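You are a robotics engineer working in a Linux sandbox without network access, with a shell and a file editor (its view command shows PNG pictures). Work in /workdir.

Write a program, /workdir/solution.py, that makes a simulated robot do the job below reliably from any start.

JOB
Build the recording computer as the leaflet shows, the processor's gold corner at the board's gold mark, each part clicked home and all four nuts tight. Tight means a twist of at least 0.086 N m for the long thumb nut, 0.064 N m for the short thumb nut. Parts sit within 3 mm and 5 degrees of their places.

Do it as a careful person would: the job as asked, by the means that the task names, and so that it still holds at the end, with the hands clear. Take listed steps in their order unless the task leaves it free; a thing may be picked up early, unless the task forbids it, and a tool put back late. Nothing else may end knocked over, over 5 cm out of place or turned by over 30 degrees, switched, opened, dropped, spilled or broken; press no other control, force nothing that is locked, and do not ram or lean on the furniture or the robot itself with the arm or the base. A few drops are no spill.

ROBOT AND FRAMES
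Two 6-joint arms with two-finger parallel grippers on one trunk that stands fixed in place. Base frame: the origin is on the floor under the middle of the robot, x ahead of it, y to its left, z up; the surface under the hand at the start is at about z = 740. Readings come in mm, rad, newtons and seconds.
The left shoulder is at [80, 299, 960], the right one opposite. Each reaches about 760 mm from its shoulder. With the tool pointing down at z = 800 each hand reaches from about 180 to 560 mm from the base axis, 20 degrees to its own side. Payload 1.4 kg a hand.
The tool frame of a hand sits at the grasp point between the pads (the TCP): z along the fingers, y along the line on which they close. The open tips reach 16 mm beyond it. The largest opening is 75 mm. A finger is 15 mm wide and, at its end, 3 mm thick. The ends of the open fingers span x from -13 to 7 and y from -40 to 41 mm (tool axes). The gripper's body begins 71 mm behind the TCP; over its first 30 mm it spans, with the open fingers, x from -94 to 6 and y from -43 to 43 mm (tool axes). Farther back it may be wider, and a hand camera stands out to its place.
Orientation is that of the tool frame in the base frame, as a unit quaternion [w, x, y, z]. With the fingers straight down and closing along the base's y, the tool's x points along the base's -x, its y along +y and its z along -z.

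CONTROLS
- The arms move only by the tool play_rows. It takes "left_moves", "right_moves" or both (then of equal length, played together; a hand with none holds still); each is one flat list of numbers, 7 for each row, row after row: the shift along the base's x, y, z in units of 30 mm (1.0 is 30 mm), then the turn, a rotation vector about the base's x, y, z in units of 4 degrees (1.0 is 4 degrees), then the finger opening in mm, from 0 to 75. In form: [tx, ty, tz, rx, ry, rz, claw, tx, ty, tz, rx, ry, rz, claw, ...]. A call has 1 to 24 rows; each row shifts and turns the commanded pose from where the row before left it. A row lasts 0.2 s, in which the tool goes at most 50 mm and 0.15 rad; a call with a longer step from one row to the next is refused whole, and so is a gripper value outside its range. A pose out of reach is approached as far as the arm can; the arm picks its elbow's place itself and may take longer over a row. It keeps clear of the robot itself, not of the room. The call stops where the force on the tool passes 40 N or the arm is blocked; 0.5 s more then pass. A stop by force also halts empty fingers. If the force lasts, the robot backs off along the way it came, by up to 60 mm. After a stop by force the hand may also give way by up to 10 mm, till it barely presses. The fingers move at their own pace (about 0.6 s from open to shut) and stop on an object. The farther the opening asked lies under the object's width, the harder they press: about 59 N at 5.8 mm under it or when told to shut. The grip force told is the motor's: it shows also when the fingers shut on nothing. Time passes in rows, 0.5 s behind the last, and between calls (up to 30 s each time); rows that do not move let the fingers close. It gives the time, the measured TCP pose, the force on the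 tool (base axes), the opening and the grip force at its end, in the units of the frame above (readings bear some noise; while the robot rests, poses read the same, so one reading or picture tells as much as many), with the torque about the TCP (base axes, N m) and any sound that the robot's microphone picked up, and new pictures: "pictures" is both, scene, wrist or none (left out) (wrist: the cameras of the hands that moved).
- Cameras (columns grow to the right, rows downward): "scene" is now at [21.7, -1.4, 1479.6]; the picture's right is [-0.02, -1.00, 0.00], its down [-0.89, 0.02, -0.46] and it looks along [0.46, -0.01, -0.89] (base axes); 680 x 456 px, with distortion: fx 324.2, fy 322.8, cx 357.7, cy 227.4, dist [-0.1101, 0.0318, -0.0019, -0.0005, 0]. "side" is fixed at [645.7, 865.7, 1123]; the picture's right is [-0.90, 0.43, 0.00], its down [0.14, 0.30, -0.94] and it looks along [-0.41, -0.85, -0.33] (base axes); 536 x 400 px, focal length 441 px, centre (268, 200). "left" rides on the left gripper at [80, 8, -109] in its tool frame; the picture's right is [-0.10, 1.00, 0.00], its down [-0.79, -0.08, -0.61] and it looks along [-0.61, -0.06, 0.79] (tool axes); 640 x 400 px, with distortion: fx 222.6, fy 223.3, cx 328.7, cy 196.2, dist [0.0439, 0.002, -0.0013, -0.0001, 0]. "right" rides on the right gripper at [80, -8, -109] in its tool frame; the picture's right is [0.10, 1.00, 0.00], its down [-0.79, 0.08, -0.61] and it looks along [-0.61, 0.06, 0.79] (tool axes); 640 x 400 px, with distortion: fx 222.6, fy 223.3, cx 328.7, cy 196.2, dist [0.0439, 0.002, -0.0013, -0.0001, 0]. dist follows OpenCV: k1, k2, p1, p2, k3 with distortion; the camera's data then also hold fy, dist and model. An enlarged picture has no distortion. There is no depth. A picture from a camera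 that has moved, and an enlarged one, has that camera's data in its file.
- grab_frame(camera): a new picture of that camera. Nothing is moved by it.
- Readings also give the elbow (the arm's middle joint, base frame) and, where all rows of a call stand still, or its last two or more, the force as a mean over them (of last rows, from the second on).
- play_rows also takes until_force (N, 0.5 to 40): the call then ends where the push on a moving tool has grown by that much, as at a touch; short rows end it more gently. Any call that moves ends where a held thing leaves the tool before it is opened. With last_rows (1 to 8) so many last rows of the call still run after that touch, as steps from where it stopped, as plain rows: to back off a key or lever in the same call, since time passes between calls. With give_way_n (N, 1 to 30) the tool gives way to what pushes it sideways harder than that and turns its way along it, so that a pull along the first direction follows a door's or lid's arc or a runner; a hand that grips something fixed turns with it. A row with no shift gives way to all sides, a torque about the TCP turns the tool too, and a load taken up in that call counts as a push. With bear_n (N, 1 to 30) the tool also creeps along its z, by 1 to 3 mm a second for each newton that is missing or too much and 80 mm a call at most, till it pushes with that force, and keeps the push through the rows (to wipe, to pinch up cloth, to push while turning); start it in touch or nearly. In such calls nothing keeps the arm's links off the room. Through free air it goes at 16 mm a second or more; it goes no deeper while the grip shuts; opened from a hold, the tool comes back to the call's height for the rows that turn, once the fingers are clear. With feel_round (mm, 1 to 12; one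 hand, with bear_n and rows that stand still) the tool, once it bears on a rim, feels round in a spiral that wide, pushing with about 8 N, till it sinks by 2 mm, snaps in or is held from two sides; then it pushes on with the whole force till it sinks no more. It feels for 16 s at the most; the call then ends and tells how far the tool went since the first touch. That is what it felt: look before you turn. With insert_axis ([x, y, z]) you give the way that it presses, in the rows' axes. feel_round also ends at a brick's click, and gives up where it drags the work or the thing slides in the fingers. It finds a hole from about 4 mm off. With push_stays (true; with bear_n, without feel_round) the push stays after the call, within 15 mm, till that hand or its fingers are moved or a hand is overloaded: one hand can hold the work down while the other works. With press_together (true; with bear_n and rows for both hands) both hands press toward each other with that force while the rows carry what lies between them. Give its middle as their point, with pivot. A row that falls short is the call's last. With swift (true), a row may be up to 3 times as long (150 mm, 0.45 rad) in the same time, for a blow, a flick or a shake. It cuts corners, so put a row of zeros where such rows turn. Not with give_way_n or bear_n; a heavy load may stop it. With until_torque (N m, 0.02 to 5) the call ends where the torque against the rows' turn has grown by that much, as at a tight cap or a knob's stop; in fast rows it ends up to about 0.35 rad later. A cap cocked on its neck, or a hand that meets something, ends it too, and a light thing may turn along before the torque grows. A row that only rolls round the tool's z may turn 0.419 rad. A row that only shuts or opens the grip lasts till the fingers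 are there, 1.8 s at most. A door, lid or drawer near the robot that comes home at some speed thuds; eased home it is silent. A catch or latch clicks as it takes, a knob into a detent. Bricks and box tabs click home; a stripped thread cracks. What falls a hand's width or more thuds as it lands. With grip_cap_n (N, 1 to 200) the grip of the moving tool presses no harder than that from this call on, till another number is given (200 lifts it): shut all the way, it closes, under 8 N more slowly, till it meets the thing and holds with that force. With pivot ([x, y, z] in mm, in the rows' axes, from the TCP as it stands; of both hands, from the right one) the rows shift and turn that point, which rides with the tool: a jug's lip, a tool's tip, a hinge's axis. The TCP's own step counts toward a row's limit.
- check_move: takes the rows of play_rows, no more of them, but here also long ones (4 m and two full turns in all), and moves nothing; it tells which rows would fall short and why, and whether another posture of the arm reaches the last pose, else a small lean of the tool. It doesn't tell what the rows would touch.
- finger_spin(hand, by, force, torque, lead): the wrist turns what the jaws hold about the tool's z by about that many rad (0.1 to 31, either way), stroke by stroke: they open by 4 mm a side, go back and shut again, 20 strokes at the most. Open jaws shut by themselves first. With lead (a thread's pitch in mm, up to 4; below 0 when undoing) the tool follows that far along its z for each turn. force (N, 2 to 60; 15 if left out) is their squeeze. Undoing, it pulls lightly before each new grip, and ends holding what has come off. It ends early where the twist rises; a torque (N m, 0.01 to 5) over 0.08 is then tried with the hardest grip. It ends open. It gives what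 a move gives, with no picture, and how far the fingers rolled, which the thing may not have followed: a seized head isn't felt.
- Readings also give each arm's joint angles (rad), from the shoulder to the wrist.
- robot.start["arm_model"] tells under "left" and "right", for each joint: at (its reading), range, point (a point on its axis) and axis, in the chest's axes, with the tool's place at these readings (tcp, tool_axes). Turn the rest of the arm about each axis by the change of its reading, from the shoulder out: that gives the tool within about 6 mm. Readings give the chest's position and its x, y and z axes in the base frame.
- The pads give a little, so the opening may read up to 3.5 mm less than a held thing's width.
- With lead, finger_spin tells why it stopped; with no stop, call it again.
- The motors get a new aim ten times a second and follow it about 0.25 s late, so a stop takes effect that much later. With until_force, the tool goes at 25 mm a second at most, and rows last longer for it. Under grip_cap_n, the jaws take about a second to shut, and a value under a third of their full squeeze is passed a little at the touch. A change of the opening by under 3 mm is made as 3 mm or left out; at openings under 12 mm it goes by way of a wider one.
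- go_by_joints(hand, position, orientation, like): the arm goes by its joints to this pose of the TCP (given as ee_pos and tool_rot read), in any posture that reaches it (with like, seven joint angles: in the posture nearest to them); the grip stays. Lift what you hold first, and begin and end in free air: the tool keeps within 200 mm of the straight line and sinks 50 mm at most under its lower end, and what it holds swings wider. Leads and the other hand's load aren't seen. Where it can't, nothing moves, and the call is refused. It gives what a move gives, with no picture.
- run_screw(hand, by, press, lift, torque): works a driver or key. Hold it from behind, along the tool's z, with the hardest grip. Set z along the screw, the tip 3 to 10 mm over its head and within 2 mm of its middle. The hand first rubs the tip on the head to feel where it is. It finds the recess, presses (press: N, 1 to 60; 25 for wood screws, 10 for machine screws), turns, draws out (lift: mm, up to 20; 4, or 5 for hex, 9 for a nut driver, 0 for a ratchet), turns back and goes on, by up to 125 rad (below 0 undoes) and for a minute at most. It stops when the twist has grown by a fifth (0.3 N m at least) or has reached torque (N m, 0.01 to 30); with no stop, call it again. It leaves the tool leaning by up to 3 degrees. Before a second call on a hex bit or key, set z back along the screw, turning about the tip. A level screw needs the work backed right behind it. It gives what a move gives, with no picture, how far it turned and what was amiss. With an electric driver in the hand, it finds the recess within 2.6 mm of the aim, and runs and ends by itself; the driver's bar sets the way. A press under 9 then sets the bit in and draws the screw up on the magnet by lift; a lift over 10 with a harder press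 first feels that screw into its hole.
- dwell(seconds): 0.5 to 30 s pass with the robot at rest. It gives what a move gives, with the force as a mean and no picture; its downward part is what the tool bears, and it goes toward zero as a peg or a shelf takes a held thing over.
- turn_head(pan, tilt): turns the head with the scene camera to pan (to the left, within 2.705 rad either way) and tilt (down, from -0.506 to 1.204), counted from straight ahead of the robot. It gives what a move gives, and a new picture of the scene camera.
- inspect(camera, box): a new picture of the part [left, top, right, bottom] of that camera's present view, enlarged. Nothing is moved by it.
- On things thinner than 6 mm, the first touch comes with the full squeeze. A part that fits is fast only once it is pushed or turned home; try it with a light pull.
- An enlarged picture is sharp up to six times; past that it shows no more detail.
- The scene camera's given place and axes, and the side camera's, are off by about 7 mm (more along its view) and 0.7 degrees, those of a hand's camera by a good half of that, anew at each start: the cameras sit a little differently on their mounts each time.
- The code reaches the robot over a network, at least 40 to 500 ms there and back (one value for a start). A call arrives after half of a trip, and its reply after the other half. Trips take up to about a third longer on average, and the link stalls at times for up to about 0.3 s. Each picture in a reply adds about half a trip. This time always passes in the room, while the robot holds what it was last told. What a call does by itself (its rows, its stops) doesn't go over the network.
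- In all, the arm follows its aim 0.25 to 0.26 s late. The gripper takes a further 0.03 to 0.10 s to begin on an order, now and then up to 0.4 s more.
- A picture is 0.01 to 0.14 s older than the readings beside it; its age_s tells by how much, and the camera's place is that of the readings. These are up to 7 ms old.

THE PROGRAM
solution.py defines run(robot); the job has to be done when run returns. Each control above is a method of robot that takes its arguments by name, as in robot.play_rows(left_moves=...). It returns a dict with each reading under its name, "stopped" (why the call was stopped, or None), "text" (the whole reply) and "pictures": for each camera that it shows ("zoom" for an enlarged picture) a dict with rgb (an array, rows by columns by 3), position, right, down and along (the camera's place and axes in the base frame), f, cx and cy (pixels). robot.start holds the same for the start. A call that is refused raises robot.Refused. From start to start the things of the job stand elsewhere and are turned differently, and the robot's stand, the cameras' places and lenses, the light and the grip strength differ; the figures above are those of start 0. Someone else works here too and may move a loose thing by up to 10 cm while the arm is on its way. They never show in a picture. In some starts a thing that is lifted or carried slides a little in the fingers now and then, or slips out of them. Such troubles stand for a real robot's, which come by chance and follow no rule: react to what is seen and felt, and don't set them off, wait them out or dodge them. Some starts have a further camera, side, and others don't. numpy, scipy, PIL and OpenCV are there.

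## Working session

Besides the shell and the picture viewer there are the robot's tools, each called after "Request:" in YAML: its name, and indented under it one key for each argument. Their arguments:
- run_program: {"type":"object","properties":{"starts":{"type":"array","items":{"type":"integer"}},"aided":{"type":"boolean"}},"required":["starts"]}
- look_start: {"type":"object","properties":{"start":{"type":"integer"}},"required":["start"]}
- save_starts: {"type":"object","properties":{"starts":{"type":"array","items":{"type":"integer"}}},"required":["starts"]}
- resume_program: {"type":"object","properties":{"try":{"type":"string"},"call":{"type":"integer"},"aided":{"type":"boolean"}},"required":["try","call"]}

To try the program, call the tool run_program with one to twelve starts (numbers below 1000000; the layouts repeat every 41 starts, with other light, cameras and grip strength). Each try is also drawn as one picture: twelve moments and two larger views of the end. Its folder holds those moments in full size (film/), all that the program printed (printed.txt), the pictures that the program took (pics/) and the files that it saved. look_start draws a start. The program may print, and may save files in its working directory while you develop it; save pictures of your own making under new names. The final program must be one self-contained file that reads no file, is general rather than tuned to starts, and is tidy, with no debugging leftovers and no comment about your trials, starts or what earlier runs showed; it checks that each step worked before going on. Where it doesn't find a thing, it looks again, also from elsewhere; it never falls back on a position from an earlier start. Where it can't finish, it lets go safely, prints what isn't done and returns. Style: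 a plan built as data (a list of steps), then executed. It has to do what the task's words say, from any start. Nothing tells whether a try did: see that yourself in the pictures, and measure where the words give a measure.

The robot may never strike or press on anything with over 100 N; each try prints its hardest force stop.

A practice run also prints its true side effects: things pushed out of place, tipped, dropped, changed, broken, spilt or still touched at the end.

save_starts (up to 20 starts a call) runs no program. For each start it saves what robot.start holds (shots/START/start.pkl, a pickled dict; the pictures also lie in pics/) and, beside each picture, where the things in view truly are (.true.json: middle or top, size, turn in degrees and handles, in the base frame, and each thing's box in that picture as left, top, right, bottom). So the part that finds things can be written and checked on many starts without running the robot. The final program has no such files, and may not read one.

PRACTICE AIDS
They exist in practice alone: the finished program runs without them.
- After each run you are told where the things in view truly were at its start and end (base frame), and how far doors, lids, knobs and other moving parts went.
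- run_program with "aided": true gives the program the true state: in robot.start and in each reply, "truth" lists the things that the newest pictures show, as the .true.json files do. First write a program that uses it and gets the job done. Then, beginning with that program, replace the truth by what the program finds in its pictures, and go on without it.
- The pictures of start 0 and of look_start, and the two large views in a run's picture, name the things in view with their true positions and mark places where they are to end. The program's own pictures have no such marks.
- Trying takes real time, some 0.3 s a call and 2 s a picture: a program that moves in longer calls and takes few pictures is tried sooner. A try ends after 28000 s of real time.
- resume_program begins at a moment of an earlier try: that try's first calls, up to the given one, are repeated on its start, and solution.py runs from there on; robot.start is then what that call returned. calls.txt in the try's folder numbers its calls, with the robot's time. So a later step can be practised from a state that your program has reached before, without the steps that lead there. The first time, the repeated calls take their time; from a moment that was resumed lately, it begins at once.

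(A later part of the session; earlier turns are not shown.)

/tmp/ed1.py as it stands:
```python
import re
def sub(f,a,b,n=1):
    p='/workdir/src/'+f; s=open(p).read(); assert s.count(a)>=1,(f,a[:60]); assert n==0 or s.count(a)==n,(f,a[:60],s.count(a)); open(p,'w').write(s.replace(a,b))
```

View /workdir/v/s.png

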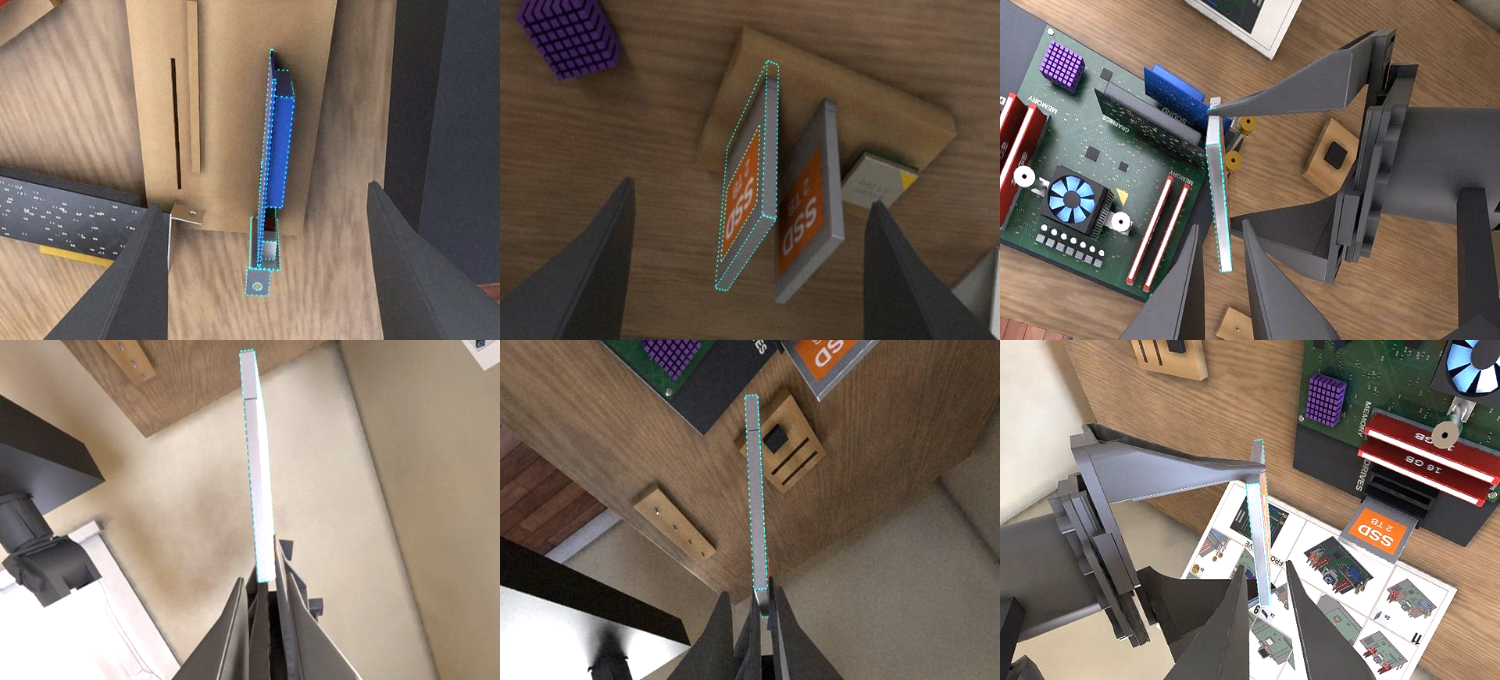

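```bash
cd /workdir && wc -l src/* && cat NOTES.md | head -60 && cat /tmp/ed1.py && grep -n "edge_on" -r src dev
```

```text
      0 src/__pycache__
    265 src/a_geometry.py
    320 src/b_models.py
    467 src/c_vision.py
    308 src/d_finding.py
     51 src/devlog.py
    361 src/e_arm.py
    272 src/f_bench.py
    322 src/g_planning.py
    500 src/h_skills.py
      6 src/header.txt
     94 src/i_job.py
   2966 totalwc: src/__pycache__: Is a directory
```

```bash
cd /workdir && cat src/b_models.py
```

```text
from a_geometry import *


# ---------------------------------------------------------------- the robot's own shapes

def pm(half, middle=0.0):
    return middle - half, middle + half


def finger_shape(side):
    """One finger, its inner face at y = 0."""
    shape = Shape(3.0)
    levels = ((16, -5, 3, 1.8), (3, -17, 5.1, 3), (-11, -33, 7.6, 4.6), (-35, -56, 17, 16), (-60, -92, 25, 26), (-70, -85, 25, 26))
    for pair in zip(levels, levels[1:]):
        shape.solid([(x, side * y, z) for z, back, thick, heel in pair for x, y in ((6.3, 0), (back, 0), (6.3, thick), (back, heel))])
    return shape


def finger_outline(opening):
    """The edges of both fingers that the hand's camera sees."""
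    shape = Shape(1.0)
    outer = ((3.06, 14.4), (4.93, 3.9), (6.5, -5.1), (7.6, -11.1), (10.06, -17.1), (13.4, -25.1))
    inner = ((6.3, 16), (-4.6, 16), (-7.7, 12.9), (-16.7, 2.9), (-23, -7.1))
    for side in (1, -1):
        y = side * opening / 2
        for chain in ([(6.3, y + side * t, z) for t, z in outer], [(x, y, z) for x, z in inner]):
            for a, b in zip(chain, chain[1:]):
                shape.line(a, b)
        shape.line((6.3, y + side * 0.4, 16), (6.3, y + side * 2.4, 16), 4)
    return shape


FINGERS = {side: finger_shape(side) for side in (1, -1)}
PALM = (Shape(8.0).box((-96, 8), pm(44), (-87, -58)).rod(-44, 0, 34, (-200, -85)).box((-94, -70), pm(16), (-118, -87))
        .box((-20, 70), pm(10), (-135, -114))
        .solid(apply(shift(81, 0, -121.5) @ turn(Y * rad(-37.5)), list(itertools.product(pm(14), pm(22), pm(14))))))
WRIST_SHAPE = Shape(8.0).box(pm(45), pm(40), (-114, -29)).solid(
    [(x, 36 * np.cos(a), 36 * np.sin(a)) for x in (-102, -30) for a in (np.arange(8) + 0.5) * PI / 4])
FOREARM_SHAPE = Shape(15.0).rod(0, 0, 48, (-35, 280))
UPPER_ARM_SHAPE = Shape(15.0).rod(0, 0, 32, (0, 264))
TRUNK = Shape(15.0).box((-100, 164.5), pm(432), (797.5, 861)).box((-100, 115), pm(250), (600, 800))
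TABLE_TOP = Shape(400.0).box((0, 1200), pm(1000), (TABLE - 200, TABLE))


def finger_bodies(tool, opening):
    return [(shape, tool @ shift(y=side * opening / 2)) for side, shape in FINGERS.items()]


def hand_bodies(tool, opening):
    return finger_bodies(tool, opening) + [(PALM, tool)]


def lift_for(tool, body, way=Z):
    """How far the tool has to back off along a way for its fingertips to be clear of a body."""
    tips = apply(tool, [(6.3, 0, 16), (-5, 0, 16), (-17, 0, 3)])
    return max((apply(body[1], body[0].wire) @ way).max() - (tips @ way).min() + 4, 12)


# ---------------------------------------------------------------- the frame with its board; z = 0 is the table

BOARD_TOP = 26.4
MEMORY_SLOTS = [(x, 41.8) for x in (-82, 82, -104, 104)]
STUDS = [(x, 50) for x in (-52, 52)]
POSTS = [(-141, -58.2), (-141, -103.1)]
BAYS = [(145, 30), (173, 30)]


def frame_shape():
    shape = Shape(4.0).box((-156, 192), pm(130), (8.6, 12.6), foot=0.3).box(pm(122), pm(122), (24.8, BOARD_TOP), foot=0.3)

    def socket(xs, ys, top):
        shape.box(xs, ys, (BOARD_TOP, top), foot=0.5)

    for x, y in MEMORY_SLOTS:
        socket(pm(3.47, x), pm(71, y), 32.4)
    socket((-110.5, -19.5), pm(4.04, -58), 37.4)
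    socket((-110.5, -83), pm(4.04, -103), 37.4)
    socket(pm(14, 82), pm(14, -82), 31.4)
    socket(pm(23.5), pm(23.5, 50), 31.4)
    for x, y in itertools.product((-18.5, 18.5), (31.5, 68.5)):
        shape.box(pm(5, x), pm(5, y), (31.4, 34.4), 0, 0, 0)
    for x, y in STUDS:
        shape.rod(x, y, 3.6, (BOARD_TOP, 40), 0.3, 0.3, 0).rod(x, y, 2, (40, 57), 0.3, 0.3, 0)
    for x, y in POSTS:
        shape.rod(x, y, 4.6, (12.6, 91.3), 0.5, 0.3, 0).rod(x, y, 2, (91.3, 102), 0.5, 0.3, 0)
    for x, y in BAYS:
        shape.box(pm(8.1, x), pm(39.8, y), (12.6, 32.6))
    shape.box(pm(42), (84, 106), (BOARD_TOP, 37), 0, 0, 0)
    shape.paint("green", (-60, 60), (-115, -15), BOARD_TOP).paint("green", (-68, -30), (20, 80), BOARD_TOP, 3)
    return shape.paint("grey", (128, 186), (-124, -50), 12.6).paint("grey", (-152, -130), (-30, 124), 12.6)


FRAME_BULK = Shape(12.0).box((-156, 192), pm(130), (-40, 12.6)).box(pm(122), pm(122), (-40, BOARD_TOP))


# ---------------------------------------------------------------- the parts; z = 0 is a part's lowest point

def processor_shape():
    shape = Shape(1.5).box(pm(20), pm(20), (0, 2), sides=0, foot=0.5).box(pm(19.1), pm(19.1), (2, 6.2), foot=0.3)
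    shape.line((-5.1, -19.1, 6.2), (-19.1, -5.1, 6.2), 3)
    shape.dots("gold", [(x - 17, y - 17, 6.2) for x in (0, 2, 4, 6) for y in (0, 2, 4, 6) if x + y < 8])
    return shape.paint("grey", (-5, 16), (-5, 16), 6.2)


def heat_sink_shape():
    shape = Shape().box(pm(60), pm(9), (4, 7), sides=0, foot=0.3).box(pm(28), pm(28), (7, 36.1), top=0.3)
    shape.box(pm(28), pm(28), (36.1, 41.1), foot=0).rect(pm(25.3), pm(25.3), 41.1).box(pm(18), pm(18), (0, 4), 0, 0, 0)
    for x in (-52, 52):
        shape.ring(x, 0, 7, 2.7).paint("grey", pm(4, 0.8 * x), pm(6), 7, 3)
    return shape.paint("grey", pm(23), pm(23), 41.1)


def fan_shape():
    shape = Shape().box(pm(25), pm(25), (0, 20)).ring(0, 0, 20, 23.4, 0.5)
    shape.dots("blue", [(r * np.cos(a), r * np.sin(a), 20) for r in (12, 16, 19) for a in np.arange(16) * PI / 8])
    return shape.dots("grey", [(x, y, 20) for x in (-22, 22) for y in (-22, 22)] + [(0, 0, 20)])


def chip_cooler_shape():
    shape = Shape(2.0).box(pm(18), pm(18), (5.4, 21)).box(pm(10), pm(10), (0, 5.4), 0, 0, 0)
    return shape.paint("purple", pm(16), pm(16), 21, 7)


def nut_shape(height, colour):
    shape = Shape(1.5).rod(0, 0, 10, (height - 12, height), 1, 0.5, 0.4).rod(0, 0, 5.5, (0, height - 12), 0, 0.4, 0.5)
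    shape.ring(0, 0, height, 2.25, 1.5).ring(0, 0, 0, 2.25, 1.5)
    around = [(np.cos(a), np.sin(a)) for a in np.arange(12) * PI / 6]
    rings = ((7, height), (4.5, height), (4, 0), (10, height - 6), (5.5, 0.5 * (height - 12)), (8, height - 12))
    return shape.dots(colour, [(r * c, r * s, z) for r, z in rings for c, s in around])


def memory_shape():
    shape = Shape(3.0).box(pm(3.3), pm(65.2), (6.8, 38.8)).box(pm(0.8), pm(66.7), (0, 6.8), 0, 0.3, 0.3)
    shape.rect(pm(2.4), pm(60), 39).paint("grey", 0, pm(56), 39, 12)
    for x, ys in itertools.product((-3.3, 3.3), ((-61, -25), (25, 61))):
        shape.paint("red", x, ys, (16, 35), 4)
    return shape


def card_shape(length, tongue):
    """A card; x = 0 at the hole in its tab, y = 0 in its board."""
    shape = Shape(3.0).box((-7.8, 14.5), pm(8), (62.2, 63), 2, 0, 0).ring(0, 0, 63, 3).box((14.1, 15), (-14, 6.2), (9, 63))
    return shape.box((15, length), pm(0.8), (9.4, 61.2), foot=0.7).box((33.9, tongue), pm(0.8), (1.1, 9.4), 0, 1, 1)


def graphics_shape():
    shape = card_shape(165, 118.7).box((43, 157), (-15.8, -0.8), (11, 58.5), 0.7, 0.7, 0.7)
    shape.paint("grey", (25, 158), 0.8, (15, 55), 7).paint("grey", (48, 152), -15.8, (15, 55), 7)
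    return shape.paint("grey", (48, 152), (-12, -4), 58.5)


def sound_shape():
    shape = card_shape(127.6, 55).box((55.1, 118.4), (-11.5, -0.8), (14, 56.4), 0.6, 0.6, 0.6)
    shape.box((15, 29), (-10.9, -0.8), (13, 54), 0.4, 0.4, 0.4)
    shape.paint("blue", (25, 122), 0.8, (15, 55), 7).paint("blue", (58, 114), -11.5, (18, 51), 6)
    return shape.paint("blue", (58, 114), (-9, -3), 56.4)


def drive_shape():
    shape = Shape(3.0).box(pm(3.5), pm(35), (0, 100), foot=0.5)
    shape.loop([(-3.55, y, z) for y, z in ((-27.6, 39.5), (27.6, 39.5), (27.6, 88.5), (-27.6, 88.5))])
    for y in (-1, 1):
        shape.paint("orange", -3.5, pm(1.5, 24.5 * y), (43, 85), 4).paint("grey", -3.5, 31.5 * y, (30, 95))
    shape.paint("orange", -3.5, pm(22), (42, 45), 4)
    return shape.paint("grey", 0, pm(30), 100, 8).paint("grey", 3.5, pm(24), (43, 85), 8)


# ---------------------------------------------------------------- what else stands on the table

def pin_board_shape():
    shape = Shape(4.0).box(pm(100), pm(22), (0, 10), foot=0.5)
    for x in (-75, -25, 25, 75):
        shape.rod(x, 0, 2, (10, 20), 0.2, 0, 0)
    return shape


def leaflet_shape(height):
    """The leaflet on its stand, up to a height."""
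    lean = 0.27 * height
    shape = Shape(5.0).solid([(x, y, z) for y in pm(210) for x, z in ((0, 0), (lean, height), (2.2 * lean, 0))])
    shape.line((-0.2, -210, 1), (-0.2, 210, 1))
    for y in pm(210):
        shape.line((-0.2, y, 1), (lean - 0.2, y, height), 3)
    return shape.paint("grey", 1.2, pm(204), 5, 40)


def brink_shape():
    """The drop before the table's near edge, as a slab just under the table's top."""
    shape = Shape(100.0)
    for y in range(-750, 750, 150):
        shape.box((-150, 0), (y, y + 150), (-2, -1), 0, 0, 0)
    return shape


# ---------------------------------------------------------------- kinds of things

@dataclass(eq=False)
class Rest:
    """A way to lie: the side that points down, the height of what bears it, and how far it may stray from both."""
    down: np.ndarray
    height: float = 0.0
    degrees: float = 0.5
    mm: float = 0.5
    rare: bool = False
    level: tuple = (0, 0, 0)    # an axis about which it cannot lean


@dataclass(eq=False)
class Grasp:
    pose: np.ndarray            # of the tool, in the part's frame
    width: float
    cost: float
    step: float = 0.0           # by how much the part may be narrower, if the fingers end just beside its widest place

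    def fits(self, reading):
        """Whether the fingers have caught the part, going by the opening that they read."""
        return -min(3.8, 0.8 * self.width) - self.step < reading - self.width < 2.5


def pinch(axis, width, points, cost=0.0, step=0.0, more_angles=()):
    """Grasps that close along an axis at one of the points, the best point first, with the fingers at any angle."""
    first = np.roll(axis, 1)
    for point, sign, angle in itertools.product(points, (1, -1), rad(np.r_[0:360:15, more_angles])):
        way = apply(turn(axis * angle), first)
        pose = axes(np.cross(sign * axis, way), sign * axis, way, point) @ shift(-0.7, 0, -12)
        yield Grasp(pose, width, cost + norm(np.subtract(point, points[0])) / 40, step)


@dataclass(eq=False)
class Kind:
    name: str
    shape: Shape
    colour: str                 # what gives it away in a picture
    folds: int                  # how many turns about its z leave it the same; 0 if it is round
    rests: list
    pinches: list = ()
    plug: tuple = (0, 0, 0)     # where it meets resistance as it is pushed home
    sway: float = PI            # by how much it may be turned either way

    def resting(self, rest, yaw):
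        """Its pose in that rest, with its middle over the origin."""
        T = turn(Z * yaw) @ (turn(Y * PI) if rest.down[2] > 0.99 else swing(rest.down, -Z))
        x, y, _ = apply(T, self.shape.ball()[0])
        return shift(-x, -y, TABLE + rest.height - apply(T, self.shape.wire)[:, 2].min()) @ T

    def likenesses(self):
        """The turns that leave it the same."""
        return np.array([turn(Z * a) for a in np.linspace(0, 2 * PI, self.folds or 24, endpoint=False)])

    def leanings(self):
        """Rests all round, in which it may lean on something after a fall."""
        middle, wire = self.shape.ball()[0], self.shape.wire
        sector = 2 * PI / (self.folds or 1000)
        downs = [np.array([np.sin(a) * np.cos(b), np.sin(a) * np.sin(b), np.cos(a)]) for a in rad(np.arange(7.5, 180, 15))
                 for b in np.linspace(0, sector, math.ceil(sector * np.sin(a) / rad(18)), endpoint=False)]
        heights = [((wire - middle) @ down).max() for down in downs]
        return [Rest(down, 0, 12, 8, True) for down, height in zip(downs, heights) if height < min(heights) + 25]

    def grasps(self):
        """Its grasps in which nothing but the pads touches it."""
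        body = [(self.shape, np.eye(4))]
        return [grasp for entry in self.pinches for grasp in pinch(*entry)
                if clearance(finger_bodies(grasp.pose, grasp.width + 2), body, 1) > 0
                and clearance([(PALM, grasp.pose)], body, 6) > 5]


def block(name, length, width, height):
    return Kind(name, Shape(4.0).box(pm(length / 2), pm(width / 2), (0, height), foot=0.5), "", 2, [Rest(-Z)])


def tumbled(*downs):
    return [Rest(down, 0, 3, 3, True) for down in downs]


def nut_rests(side):
    return [Rest(down, height, degrees) for down, degrees in ((-Z, 0.5), (Z, 0.5), (side, 3)) for height in (0, 10)]


def upright(*heights):
    return [(0, 0, z) for z in heights]


CARD_RESTS = [Rest(-Z, 9.1, 2, level=Y)] + [Rest(side * Y, 0, 6, 6) for side in (1, -1)] + [
    Rest(unit(side * Y + lean * Z), 3, 8, 6, True) for side in (1, -1) for lean in (0.3, -0.3)]

FRAME = Kind("frame", frame_shape(), "green", 1, [Rest(-Z, 8.6 + dz, 0.3, 15) for dz in (0, -14, 14)])
LEAFLET_FOOT = Kind("leaflet", leaflet_shape(60), "", 1, [Rest(-Z)], sway=0.5)
LEAFLET = Kind("leaflet", leaflet_shape(320), "", 1, [Rest(-Z)])
BRINK = Kind("table's edge", brink_shape(), "", 1, [Rest(-Z)])
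PIN_BOARD = Kind("pin board", pin_board_shape(), "", 2, [Rest(-Z)])
MEMORY_RACK = block("memory rack", 132, 151, 14)
CARD_RACK = block("card rack", 170, 122, 16)
STAND = block("stand", 140, 90, 18)
PROCESSOR = Kind("processor", processor_shape(), "gold", 1, [Rest(-Z, 26), Rest(-Z, rare=True)] + tumbled(Z),
                 [(axis, 40, upright(4.5, 6, 7.5, 0.8, -1.5)) for axis in (X, Y)])
HEAT_SINK = Kind("heat sink", heat_sink_shape(), "grey", 2, [Rest(-Z)] + tumbled(Z, Y),
                 [(axis, 56, upright(26, 33)) for axis in (X, Y)])
LONG_NUT = Kind("long nut", nut_shape(46, "grey"), "", 0, nut_rests(unit(X - 0.132 * Z)), [(Y, 20, upright(39))])
FAN = Kind("fan", fan_shape(), "blue", 4, [Rest(-Z)] + tumbled(X), [(X, 50, upright(15, 12, 6))])
MEMORY = Kind("memory stick", memory_shape(), "red", 2, [Rest(-Z, 6.5, 3, level=X)] + tumbled(X),
              [(X, 6.6, [(0, y, z) for y in (0, 14, 35, 55) for z in (26, 32)]),
               (Z, 39, [(x, y, 19.5) for x in (1.8, -1.8) for y in (35, 0, -35)], 1)])
CHIP_COOLER = Kind("chip cooler", chip_cooler_shape(), "purple", 4, [Rest(-Z)] + tumbled(X), [(X, 36, upright(12, 15, 8))])
GRAPHICS = Kind("graphics card", graphics_shape(), "grey", 1, CARD_RESTS,
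                [(Y, 16.6, [(x, -7.5, z) for x, z in ((76, 44), (60, 44), (95, 44), (120, 44), (145, 35))]),
                 (Z, 60.1, [(x, y, 31.1) for x in (90, 65, 112) for y in (0, -4)], 0.3),
                 (Z, 47.5, [(x, -9.5, 34.75) for x in (90, 65, 120)], 0.3)], (76, 0, 0))
SOUND = Kind("sound card", sound_shape(), "blue", 1, CARD_RESTS,
             [(Y, 12.3, [(x, -5.35, z) for x, z in ((64, 44), (80, 44), (105, 44), (64, 26), (105, 26))]),
              (Y, 1.6, [(42, 0, z) for z in (50, 56, 18)]),
              (Y, 1.6, [(x, 0, 61.4) for x in (50, 85, 115)], 1.2),
              (Z, 51.8, [(x, y, 35.3) for x in (70, 100) for y in (0, -4, -7.5)], 0.3, 7),
              (Z, 60.1, [(44, -1, 31.1)], 0.3)], (44, 0, 0))
SHORT_NUT = Kind("short nut", nut_shape(17, "gold"), "gold", 0, nut_rests(X), [(Y, 20, upright(10, 12.5), 0, 0, (37, 143, 217, 323))])
DRIVE = Kind("drive", drive_shape(), "orange", 1, [Rest(-Z, 5, 2, level=X)] + tumbled(X, -X),
             [(X, 7, [(0, 0, 80), (0, 0, 90), (0, 20, 80), (0, -20, 80), (0, 20, 50), (0, -20, 50), (0, 0, 20)]),
              (Y, 70, upright(80, 92, 62, 45), 1.0), (Y, 70, [(x, 0, z) for x in (1.6, -1.6) for z in (50, 30, 70)], 1.0)])
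```

```bash
cd /workdir; cat /tmp/ed1.py; grep -n "edge_on" -r src dev --include=*.py; cat src/d_finding.py
```

```text
import re
def sub(f,a,b,n=1):
    p='/workdir/src/'+f; s=open(p).read(); assert s.count(a)>=1,(f,a[:60]); assert n==0 or s.count(a)==n,(f,a[:60],s.count(a)); open(p,'w').write(s.replace(a,b))
src/d_finding.py:30:    def edge_on(self):
src/d_finding.py:36:        return self.score < 1 and self.edge_on or self.score < (0.6 if self.kind.folds else 0.75)
src/g_planning.py:39:                 if not any(replace(thing, eye=(T @ arm.mount)[:3, 3]).edge_on for thing in but)
src/f_bench.py:222:        if not thing.edge_on and self.sight(arm, thing, 5):
dev/t_survey.py:44:        if k is DRIVE: e+=' yaw%.0f/%s%s'%(np.degrees(yaw_of(x.pose)),t[2],' edge'*int(x.edge_on))
from c_vision import *

AREA = (130, 780), (-660, 720)
SEARCH_ORDER = [SOUND, MEMORY, CHIP_COOLER, FAN, GRAPHICS, HEAT_SINK, PROCESSOR, DRIVE, SHORT_NUT, LONG_NUT]
FLOORS = [kind.shape for kind in (FRAME, MEMORY_RACK, CARD_RACK, STAND, PIN_BOARD)]
NEIGHBOURS = {(MEMORY, MEMORY): [(-32, 0, 20), (32, 0, 20)], (DRIVE, DRIVE): [(35, 0, 50), (-35, 0, 50)],
              (PROCESSOR, DRIVE): [(52, 0, 29), (87, 0, 29)]}


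# ---------------------------------------------------------------- finding things in the head's picture

@dataclass(eq=False)
class Thing:
    kind: Kind
    pose: np.ndarray
    rest: Rest
    score: float = 0.0
    eye: np.ndarray = None      # from where it was last seen
    seat: np.ndarray = None     # its pose in the frame, once it is built in

    @property
    def body(self):
        return self.kind.shape, self.pose

    @property
    def middle(self):
        return apply(self.pose, self.kind.shape.ball()[0])

    @property
    def edge_on(self):
        """Whether it is a drive that was seen from where its label's side cannot be told."""
        return self.kind is DRIVE and abs(unit(self.eye - self.middle) @ self.pose[:3, 0]) < 0.22

    @property
    def doubtful(self):
        return self.score < 1 and self.edge_on or self.score < (0.6 if self.kind.folds else 0.75)

    @property
    def spot(self):
        """The place just over the table under it."""
        return np.r_[self.middle[:2], TABLE + 10]

    def surround(self, margin, pose=None):
        """Corners of a box round it."""
        points = apply(self.pose if pose is None else pose, self.kind.shape.wire)
        return np.array(list(itertools.product(*zip(points.min(0) - margin, points.max(0) + margin))))

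    def settled(self):
        """Its pose, put exactly into its rest."""
        T = about(self.middle, swing(self.pose[:3, :3] @ self.rest.down, -Z)) @ self.pose
        return shift(z=TABLE + self.rest.height - apply(T, self.kind.shape.wire)[:, 2].min()) @ T

    def lift(self, height):
        """The shift that brings it higher along the line on which it was seen."""
        way = self.eye - self.middle
        return way * height / way[2]

    def raised(self, height):
        return shift(*self.lift(height)) @ self.pose

    def unearthed(self):
        """Its pose, raised if need be till none of it is under the table."""
        return self.raised(max(TABLE - self.surround(0)[0, 2], 0))

    def variants(self, turned):
        """How it may lie, for all that was seen. A nut may be on the pin board or beside it, or else turned in any way."""
        if self.kind.folds or not turned and self.rest not in self.kind.rests:
            return [] if turned else [self]
        if not turned:
            return [replace(self, pose=self.raised(rest.height - self.rest.height), rest=rest)
                    for rest in self.kind.rests if (rest.down == self.rest.down).all()]
        things = [replace(self, pose=self.kind.resting(rest, yaw), rest=rest) for rest in self.kind.rests
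                  for yaw in rad(np.arange(0, 360 if abs(rest.down[2]) < 0.9 else 1, 45))]
        places = [self.middle + self.lift(thing.middle[2] - self.middle[2]) for thing in things]
        return [replace(thing, pose=shift(x, y) @ thing.pose) for thing, (x, y, _) in zip(things, places)]

    def slack(self, degrees, mm):
        """How firmly it is taken to stay in its rest, and within so much of its place on the table."""
        level = np.r_[self.pose[:3, :3] @ self.rest.level / rad(0.2), 0, 0, 0]
        return spread([self.rest.degrees, self.rest.degrees, degrees], [mm, mm, self.rest.mm]) + np.outer(level, level)


def best_of(things, least=0.0):
    return max((thing for thing in things if thing and thing.score > least), key=lambda thing: thing.score, default=None)


class Finder:
    """Finds things of known kinds in one picture of the table. Ghosts are bodies that a close look showed not to be there."""

    def __init__(self, picture, bodies, ghosts=()):
        self.picture = picture
        self.bodies = list(bodies)
        self.ghosts = list(ghosts)
        self.bulk = [(FRAME_BULK, T) for shape, T in bodies if shape is FRAME.shape]
        self.view = picture.from_above(*AREA, TABLE, 2.0)
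        bare = (self.view.valid * self.view.free_of(self.bodies + picture.screens))[60:-60, 60:260] > 0
        self.wood = np.median(chroma(self.view.rgb[60:-60, 60:260][bare if bare.any() else ~bare]), 0)
        field = edge_field(self.view, 0.5)
        self.corners = cv2.GaussianBlur(norm(field, axis=2), (0, 0), 3) - norm(cv2.GaussianBlur(field, (0, 0), 3), axis=2)

    def interest(self, view, margin=0):
        """How much each pixel of a view counts in the search; what is known already does not."""
        return view.valid * view.free_of(self.bodies + view.screens, margin)

    def peaks(self, evidence, blur, gap, least, count):
        """Places on the table where the evidence peaks."""
        evidence = cv2.GaussianBlur((evidence * self.interest(self.view, 2)).astype(np.float32), (0, 0), blur / 2)
        places = []
        while len(places) < count and evidence.max() > least:
            place = cv2.minMaxLoc(evidence)[3]
            cv2.circle(evidence, place, int(gap / 2), 0, -1)
            places.append(self.view.on_level(np.array(place), TABLE))
        return places

    def seeds(self, kind):
        """Where to look for a kind: first by its colour or its hole, then wherever there are corners."""
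        size = kind.shape.ball()[1]
        places = []
        if kind.colour:
            evidence = likeness(self.view.smooth(), self.wood, kind.colour) * (self.corners if kind.colour == "grey" else 1)
            places = self.peaks(evidence, 0.3 * size, 0.9 * size, 0.01, 4)
        else:
            light = np.log(self.view.rgb.mean(2, dtype=np.float32) + 10)
            pits = cv2.morphologyEx(light, cv2.MORPH_BLACKHAT, np.eye(7, dtype=np.uint8))
            for line in (np.eye(7)[::-1], np.ones((1, 7)), np.ones((7, 1))):
                pits = np.minimum(pits, cv2.morphologyEx(light, cv2.MORPH_BLACKHAT, line.astype(np.uint8)))
            places = self.peaks(pits, 1.0, 0.9 * size, 0.08, 4)
        return places + self.peaks(self.corners, max(3.0, 0.15 * size), 0.9 * size, 0.04, 3 if kind.colour and places else 12)

    def admits(self, thing, picture):
        """Whether a thing can be there: over the table, not in the frame or the leaflet, and a nut not in the outline of a part."""
        off = any(shape is BRINK.shape and apply(inv(T), thing.middle)[0] < 0
                  or shape is LEAFLET.shape and clearance([thing.body], [(shape, T)], 0) < -12 for shape, T in self.bodies)
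        if thing.kind.folds == 0:
            free = picture.free_of([body for body in self.bodies if body[0] not in FLOORS])
            off |= free[picture.free_of([thing.body]) == 0].sum() < 0.5 * (1 - picture.free_of([thing.body])).sum()
        return not off and (thing.kind is FRAME or clearance([thing.body], self.bulk, 0) > -5)

    def refine(self, thing, reach):
        """Fits a thing to the picture and scores it."""
        shape, guess = thing.kind.shape, thing.settled()
        for grain, reaches in ((reach / 3.5, (reach, reach / 2)), (0, (1.6, 0.9))):
            part = self.picture.cut(thing.surround(2 * reach), grain)
            if part is None:
                return thing
            thing.pose, share, _ = fit(shape, thing.pose, [part], self.bodies, thing.slack(20, 10), reaches, guess)
        thing.pose = thing.unearthed() if thing.rest.mm > 2 and thing.kind is not FRAME else thing.pose
        poses = [thing.pose] + [thing.pose @ turn(Z * PI)] * (thing.kind is DRIVE and thing.rest is DRIVE.rests[0])
        colour, thing.pose = max(((colour_share(part, self.wood, shape, T, self.bodies), T) for T in poses), key=lambda entry: entry[0])
        telling = thing.kind.colour or (thing.kind is LONG_NUT and abs(thing.rest.down[2]) < 0.9)
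        haunted = sum(other is shape and norm(thing.middle - apply(T, shape.ball()[0])) < 14 for other, T in self.ghosts)
        thing.score = share * (0.5 + 0.5 * colour if telling else 1.0) - 0.04 * thing.rest.rare - 0.3 * haunted
        thing.score *= self.admits(thing, part) * min(0.4 + shown_share(part, shape, thing.pose, self.bodies), 1)
        return thing

    def near(self, kind, seed, radius, rests, fineness=28, count=8):
        """The best match of a kind within a radius of a place on the table; so many likely ones are fitted."""
        middle, size = kind.shape.ball()
        cell = float(np.clip(size / fineness, 1.0, 4.0))
        tries = []
        for rest in rests:
            folds = (kind.folds or 1000) if abs(rest.down[2]) > 0.995 else 1
            yaws = np.linspace(0, 2 * PI / folds, int(np.ceil(2.6 * size / cell / folds)), endpoint=False)
            poses = [kind.resting(rest, yaw) for yaw in yaws if np.cos(yaw) >= np.cos(kind.sway)]
            x, y, _ = self.view.on_level(self.view.project(seed), apply(poses[0], middle)[2])
            found = hunt(self.picture, self.wood, kind.shape, [shift(x, y) @ T for T in poses], radius, cell, self.interest)
            others = [entry for entry in found if apart(entry[1], found[0][1])[1] > 40]
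            tries += [(share * score, Thing(kind, pose, rest, eye=self.picture.eye))
                      for share, (score, pose) in zip((1, 0.85), found[:1] + others[:1])]
        tries.sort(key=lambda entry: -entry[0])
        things = [self.refine(thing, 2.2 * cell) for score, thing in tries[:count] if score > 0.55 * tries[0][0]]
        taken = [apply(T, middle) for shape, T in self.bodies if shape is kind.shape]
        return best_of(thing for thing in things if all(norm(thing.middle - place) > 14 for place in taken))

    def find(self, kind, hints=(), radius=None, least=0.46):
        """The best match of a kind, or None; it looks at the hinted places first. It counts as known from then on."""
        seeds = list(hints) + ([] if radius else self.seeds(kind))
        best = None
        for rare, seed in itertools.product((False, True), seeds):
            rests = [rest for rest in kind.rests if rest.rare == rare]
            best = best_of([best, self.near(kind, seed, radius or 0.5 * kind.shape.ball()[1] + 14, rests)], least)
            if best and best.score > (0.58 if radius else 0.62 if kind.colour else 0.7):
                break
        if best:
            self.bodies.append(best.body)
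        return best

    def brink(self, frame):
        """The table's near edge: a long line at which the colour of the wood ends. Else it lies in the trunk's shadow."""
        free = self.interest(self.view, 4).astype(np.float32)
        odd = np.clip(norm(chroma(self.view.smooth(1.5)) - self.wood, axis=2) / 0.15, 0, 1).astype(np.float32)
        poses = [flat(x, 0, yaw) for x in np.arange(212, 300, 2.0) for yaw in rad(np.arange(-3, 3.1, 0.3))]

        def along(image, dx):
            pixels = self.view.project(np.array([apply(T, np.outer(np.arange(-550, 551, 10), Y) + dx * X) for T in poses]))
            return sample(image * free, pixels).sum(1) / np.maximum(sample(free, pixels).sum(1), 60)

        scores = np.minimum(-along(edge_field(self.view, 1.0)[..., 0], 0), along(odd, -14) - along(odd, 6) + 0.1)
        scores *= [T[0, 3] < frame.surround(20)[:, 0].min() for T in poses]
        LOG("  brink %.2f" % scores.max(), poses[scores.argmax()][0, 3])
        thing = Thing(BRINK, poses[scores.argmax()] if scores.max() > 0.38 else flat(120, 0, 0), BRINK.rests[0])
        self.bodies.append(thing.body)
        return thing

    def confirms(self, thing, others):
        """Whether a thing still lies among the others as it did."""
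        finder = copy.copy(self)
        finder.bodies = self.bodies + [other.body for other in others if other is not thing]
        seen = finder.refine(replace(thing, eye=self.picture.eye), 2.5)
        return seen.score > 0.35 and abs(self.picture.project(seen.surround(0)) - self.picture.project(thing.surround(0))).max() < 9

    def behind(self, point):
        """The place on the table that the camera sees behind a point."""
        return self.view.on_level(self.view.project(point), TABLE)

    def parts(self, wanted, least=0.46):
        """Looks for one part of each kind listed, first where such parts may stand in a row."""
        found = []
        for kind in sorted(wanted, key=SEARCH_ORDER.index):
            hints = [apply(thing.pose, place) for thing in found for place in NEIGHBOURS.get((thing.kind, kind), ())]
            hints = [self.behind(point) for point in hints if all(norm(point - t.middle) > 15 for t in found)]
            thing = self.find(kind, hints, least=least)
            found += [thing] if thing else []
        return found

    def furniture(self, frame, parts, former=()):
        """The racks, from the parts that stand in them or else from the picture, and the pin board."""
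        found = []
        x, y, _ = frame.middle
        for kind, owners, seed in ((MEMORY_RACK, {MEMORY: (0, 0, 0)}, (x + 100, y + 300)),
                                   (STAND, {PROCESSOR: (35, 0, 0)}, (x + 120, y - 350)),
                                   (CARD_RACK, {GRAPHICS: (97, -30, 0), SOUND: (97, 30, 0)}, (x - 100, y + 330)),
                                   (PIN_BOARD, {}, (x - 130, y - 330))):
            standing = [thing for thing in parts if thing.kind in owners and thing.rest is thing.kind.rests[0]]
            thing = next((thing for thing in former if thing.kind is kind), None)
            if standing and not (thing and self.refine(thing, 2).score > 0.25):
                place = np.mean([apply(thing.pose, owners[thing.kind]) for thing in standing], 0)
                thing = Thing(kind, flat(*place[:2], yaw_of(standing[0].pose)), kind.rests[0])
            elif not standing:
                thing = self.find(kind, [thing.middle if thing else np.r_[seed, TABLE]], 120 if thing else 190, 0.25) or thing
            found += [thing] if thing else []
        return found


class StrayFinder(Finder):
    """Finds a part that has fallen or has been moved: it may lie on the frame or a rack, or lean on something.

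    Given an earlier view from the same place, it heeds only what has changed since.
    """

    def __init__(self, picture, bodies, ghosts, earlier=None):
        super().__init__(picture, bodies, ghosts)
        self.changed = np.ones(self.view.valid.shape, np.float32)
        if earlier:
            now, then = self.view.smooth(), earlier.smooth()
            then = then * np.median((now + 1) / (then + 1), (0, 1))
            change = contrast(now - then, (now + then).mean(2, keepdims=True) / 2)
            self.changed = cv2.dilate(np.clip((change - 0.07) / 0.08, 0, 1).astype(np.float32), np.ones((5, 5)))

    def interest(self, view, margin=0):
        parts = [body for body in self.bodies if body[0] not in FLOORS]
        changed = self.view.plan_view(view.grid, tuple(view.size), self.changed)[0]
        return changed * view.valid * view.free_of(parts + view.screens, margin)

    def evidence(self, kind):
        colours = [kind.colour] if kind in (MEMORY, FAN) else kind.shape.spots
        return np.max([likeness(self.view.smooth(), self.wood, colour) for colour in colours], 0)

    def lodge(self, thing):
        """Brings a thing nearer to the camera till it is clear of all else, and gives the gap that is left."""
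        for height in range(0, 100, 3):
            gap = clearance([(thing.kind.shape, thing.raised(height))], self.bodies + self.bulk, 12)
            if gap > -2.5 or thing.rest.height:
                break
        if height:
            thing.pose, thing.rest = thing.raised(height), Rest(thing.rest.down, height, 12, 5, True)
        return gap

    def refine(self, thing, reach):
        gap = self.lodge(thing)
        super().refine(thing, reach)
        if thing.rest.mm > 4:
            thing.rest = Rest(-thing.pose[2, :3], apply(thing.pose, thing.kind.shape.wire)[:, 2].min() - TABLE, 6, 5, True)
            thing.score -= 0.1 * (gap > 10)
        covered = 1 - self.view.free_of([thing.body], 1)
        around = cv2.dilate(covered, np.ones((25, 25))) * self.evidence(thing.kind) * self.interest(self.view)
        explained = ((around * covered).sum() + 1) / (around.sum() + 1)
        thing.score *= (0.7 + 0.3 * explained) * (0.5 + 0.5 * (self.changed * covered).sum() / (covered.sum() + 1))
        return thing

    def stray(self, kind, hint=None, reach=np.inf):
        """The best match of a kind, within a reach of the hinted place and the nearer to it the better; or None."""
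        size = kind.shape.ball()[1]
        away = 0 if hint is None else norm(self.view.on_level(np.mgrid[:self.view.size[0], :self.view.size[1]].T, TABLE)
                                           - self.behind(hint), axis=2)
        evidence = self.evidence(kind) * (0.3 + np.clip(self.corners / 0.15, 0, 0.7)) * (away < reach) / (1 + (away / 200) ** 2)
        seeds = self.peaks(evidence, 0.3 * size, 0.9 * size, 0.008, 6)
        plain = [self.near(kind, seed, 0.5 * size + 14, kind.rests) for seed in seeds]
        order = np.argsort([0.03 * k - (thing.score if thing else 0) for k, thing in enumerate(plain)])
        best = best_of(plain)
        for k in order[:3]:
            best = best_of([best, self.near(kind, seeds[k], 0.5 * size + 14, kind.leanings, 18, 12)])
            if best and best.score > 0.55:
                break
        LOG("  stray", kind.name, [round(t.score, 2) for t in plain if t], best and (round(best.score, 2), best.middle, best.rest.down, best.rest.height))
        if best and best.score > 0.4:
            self.bodies.append(best.body)
            return best
```

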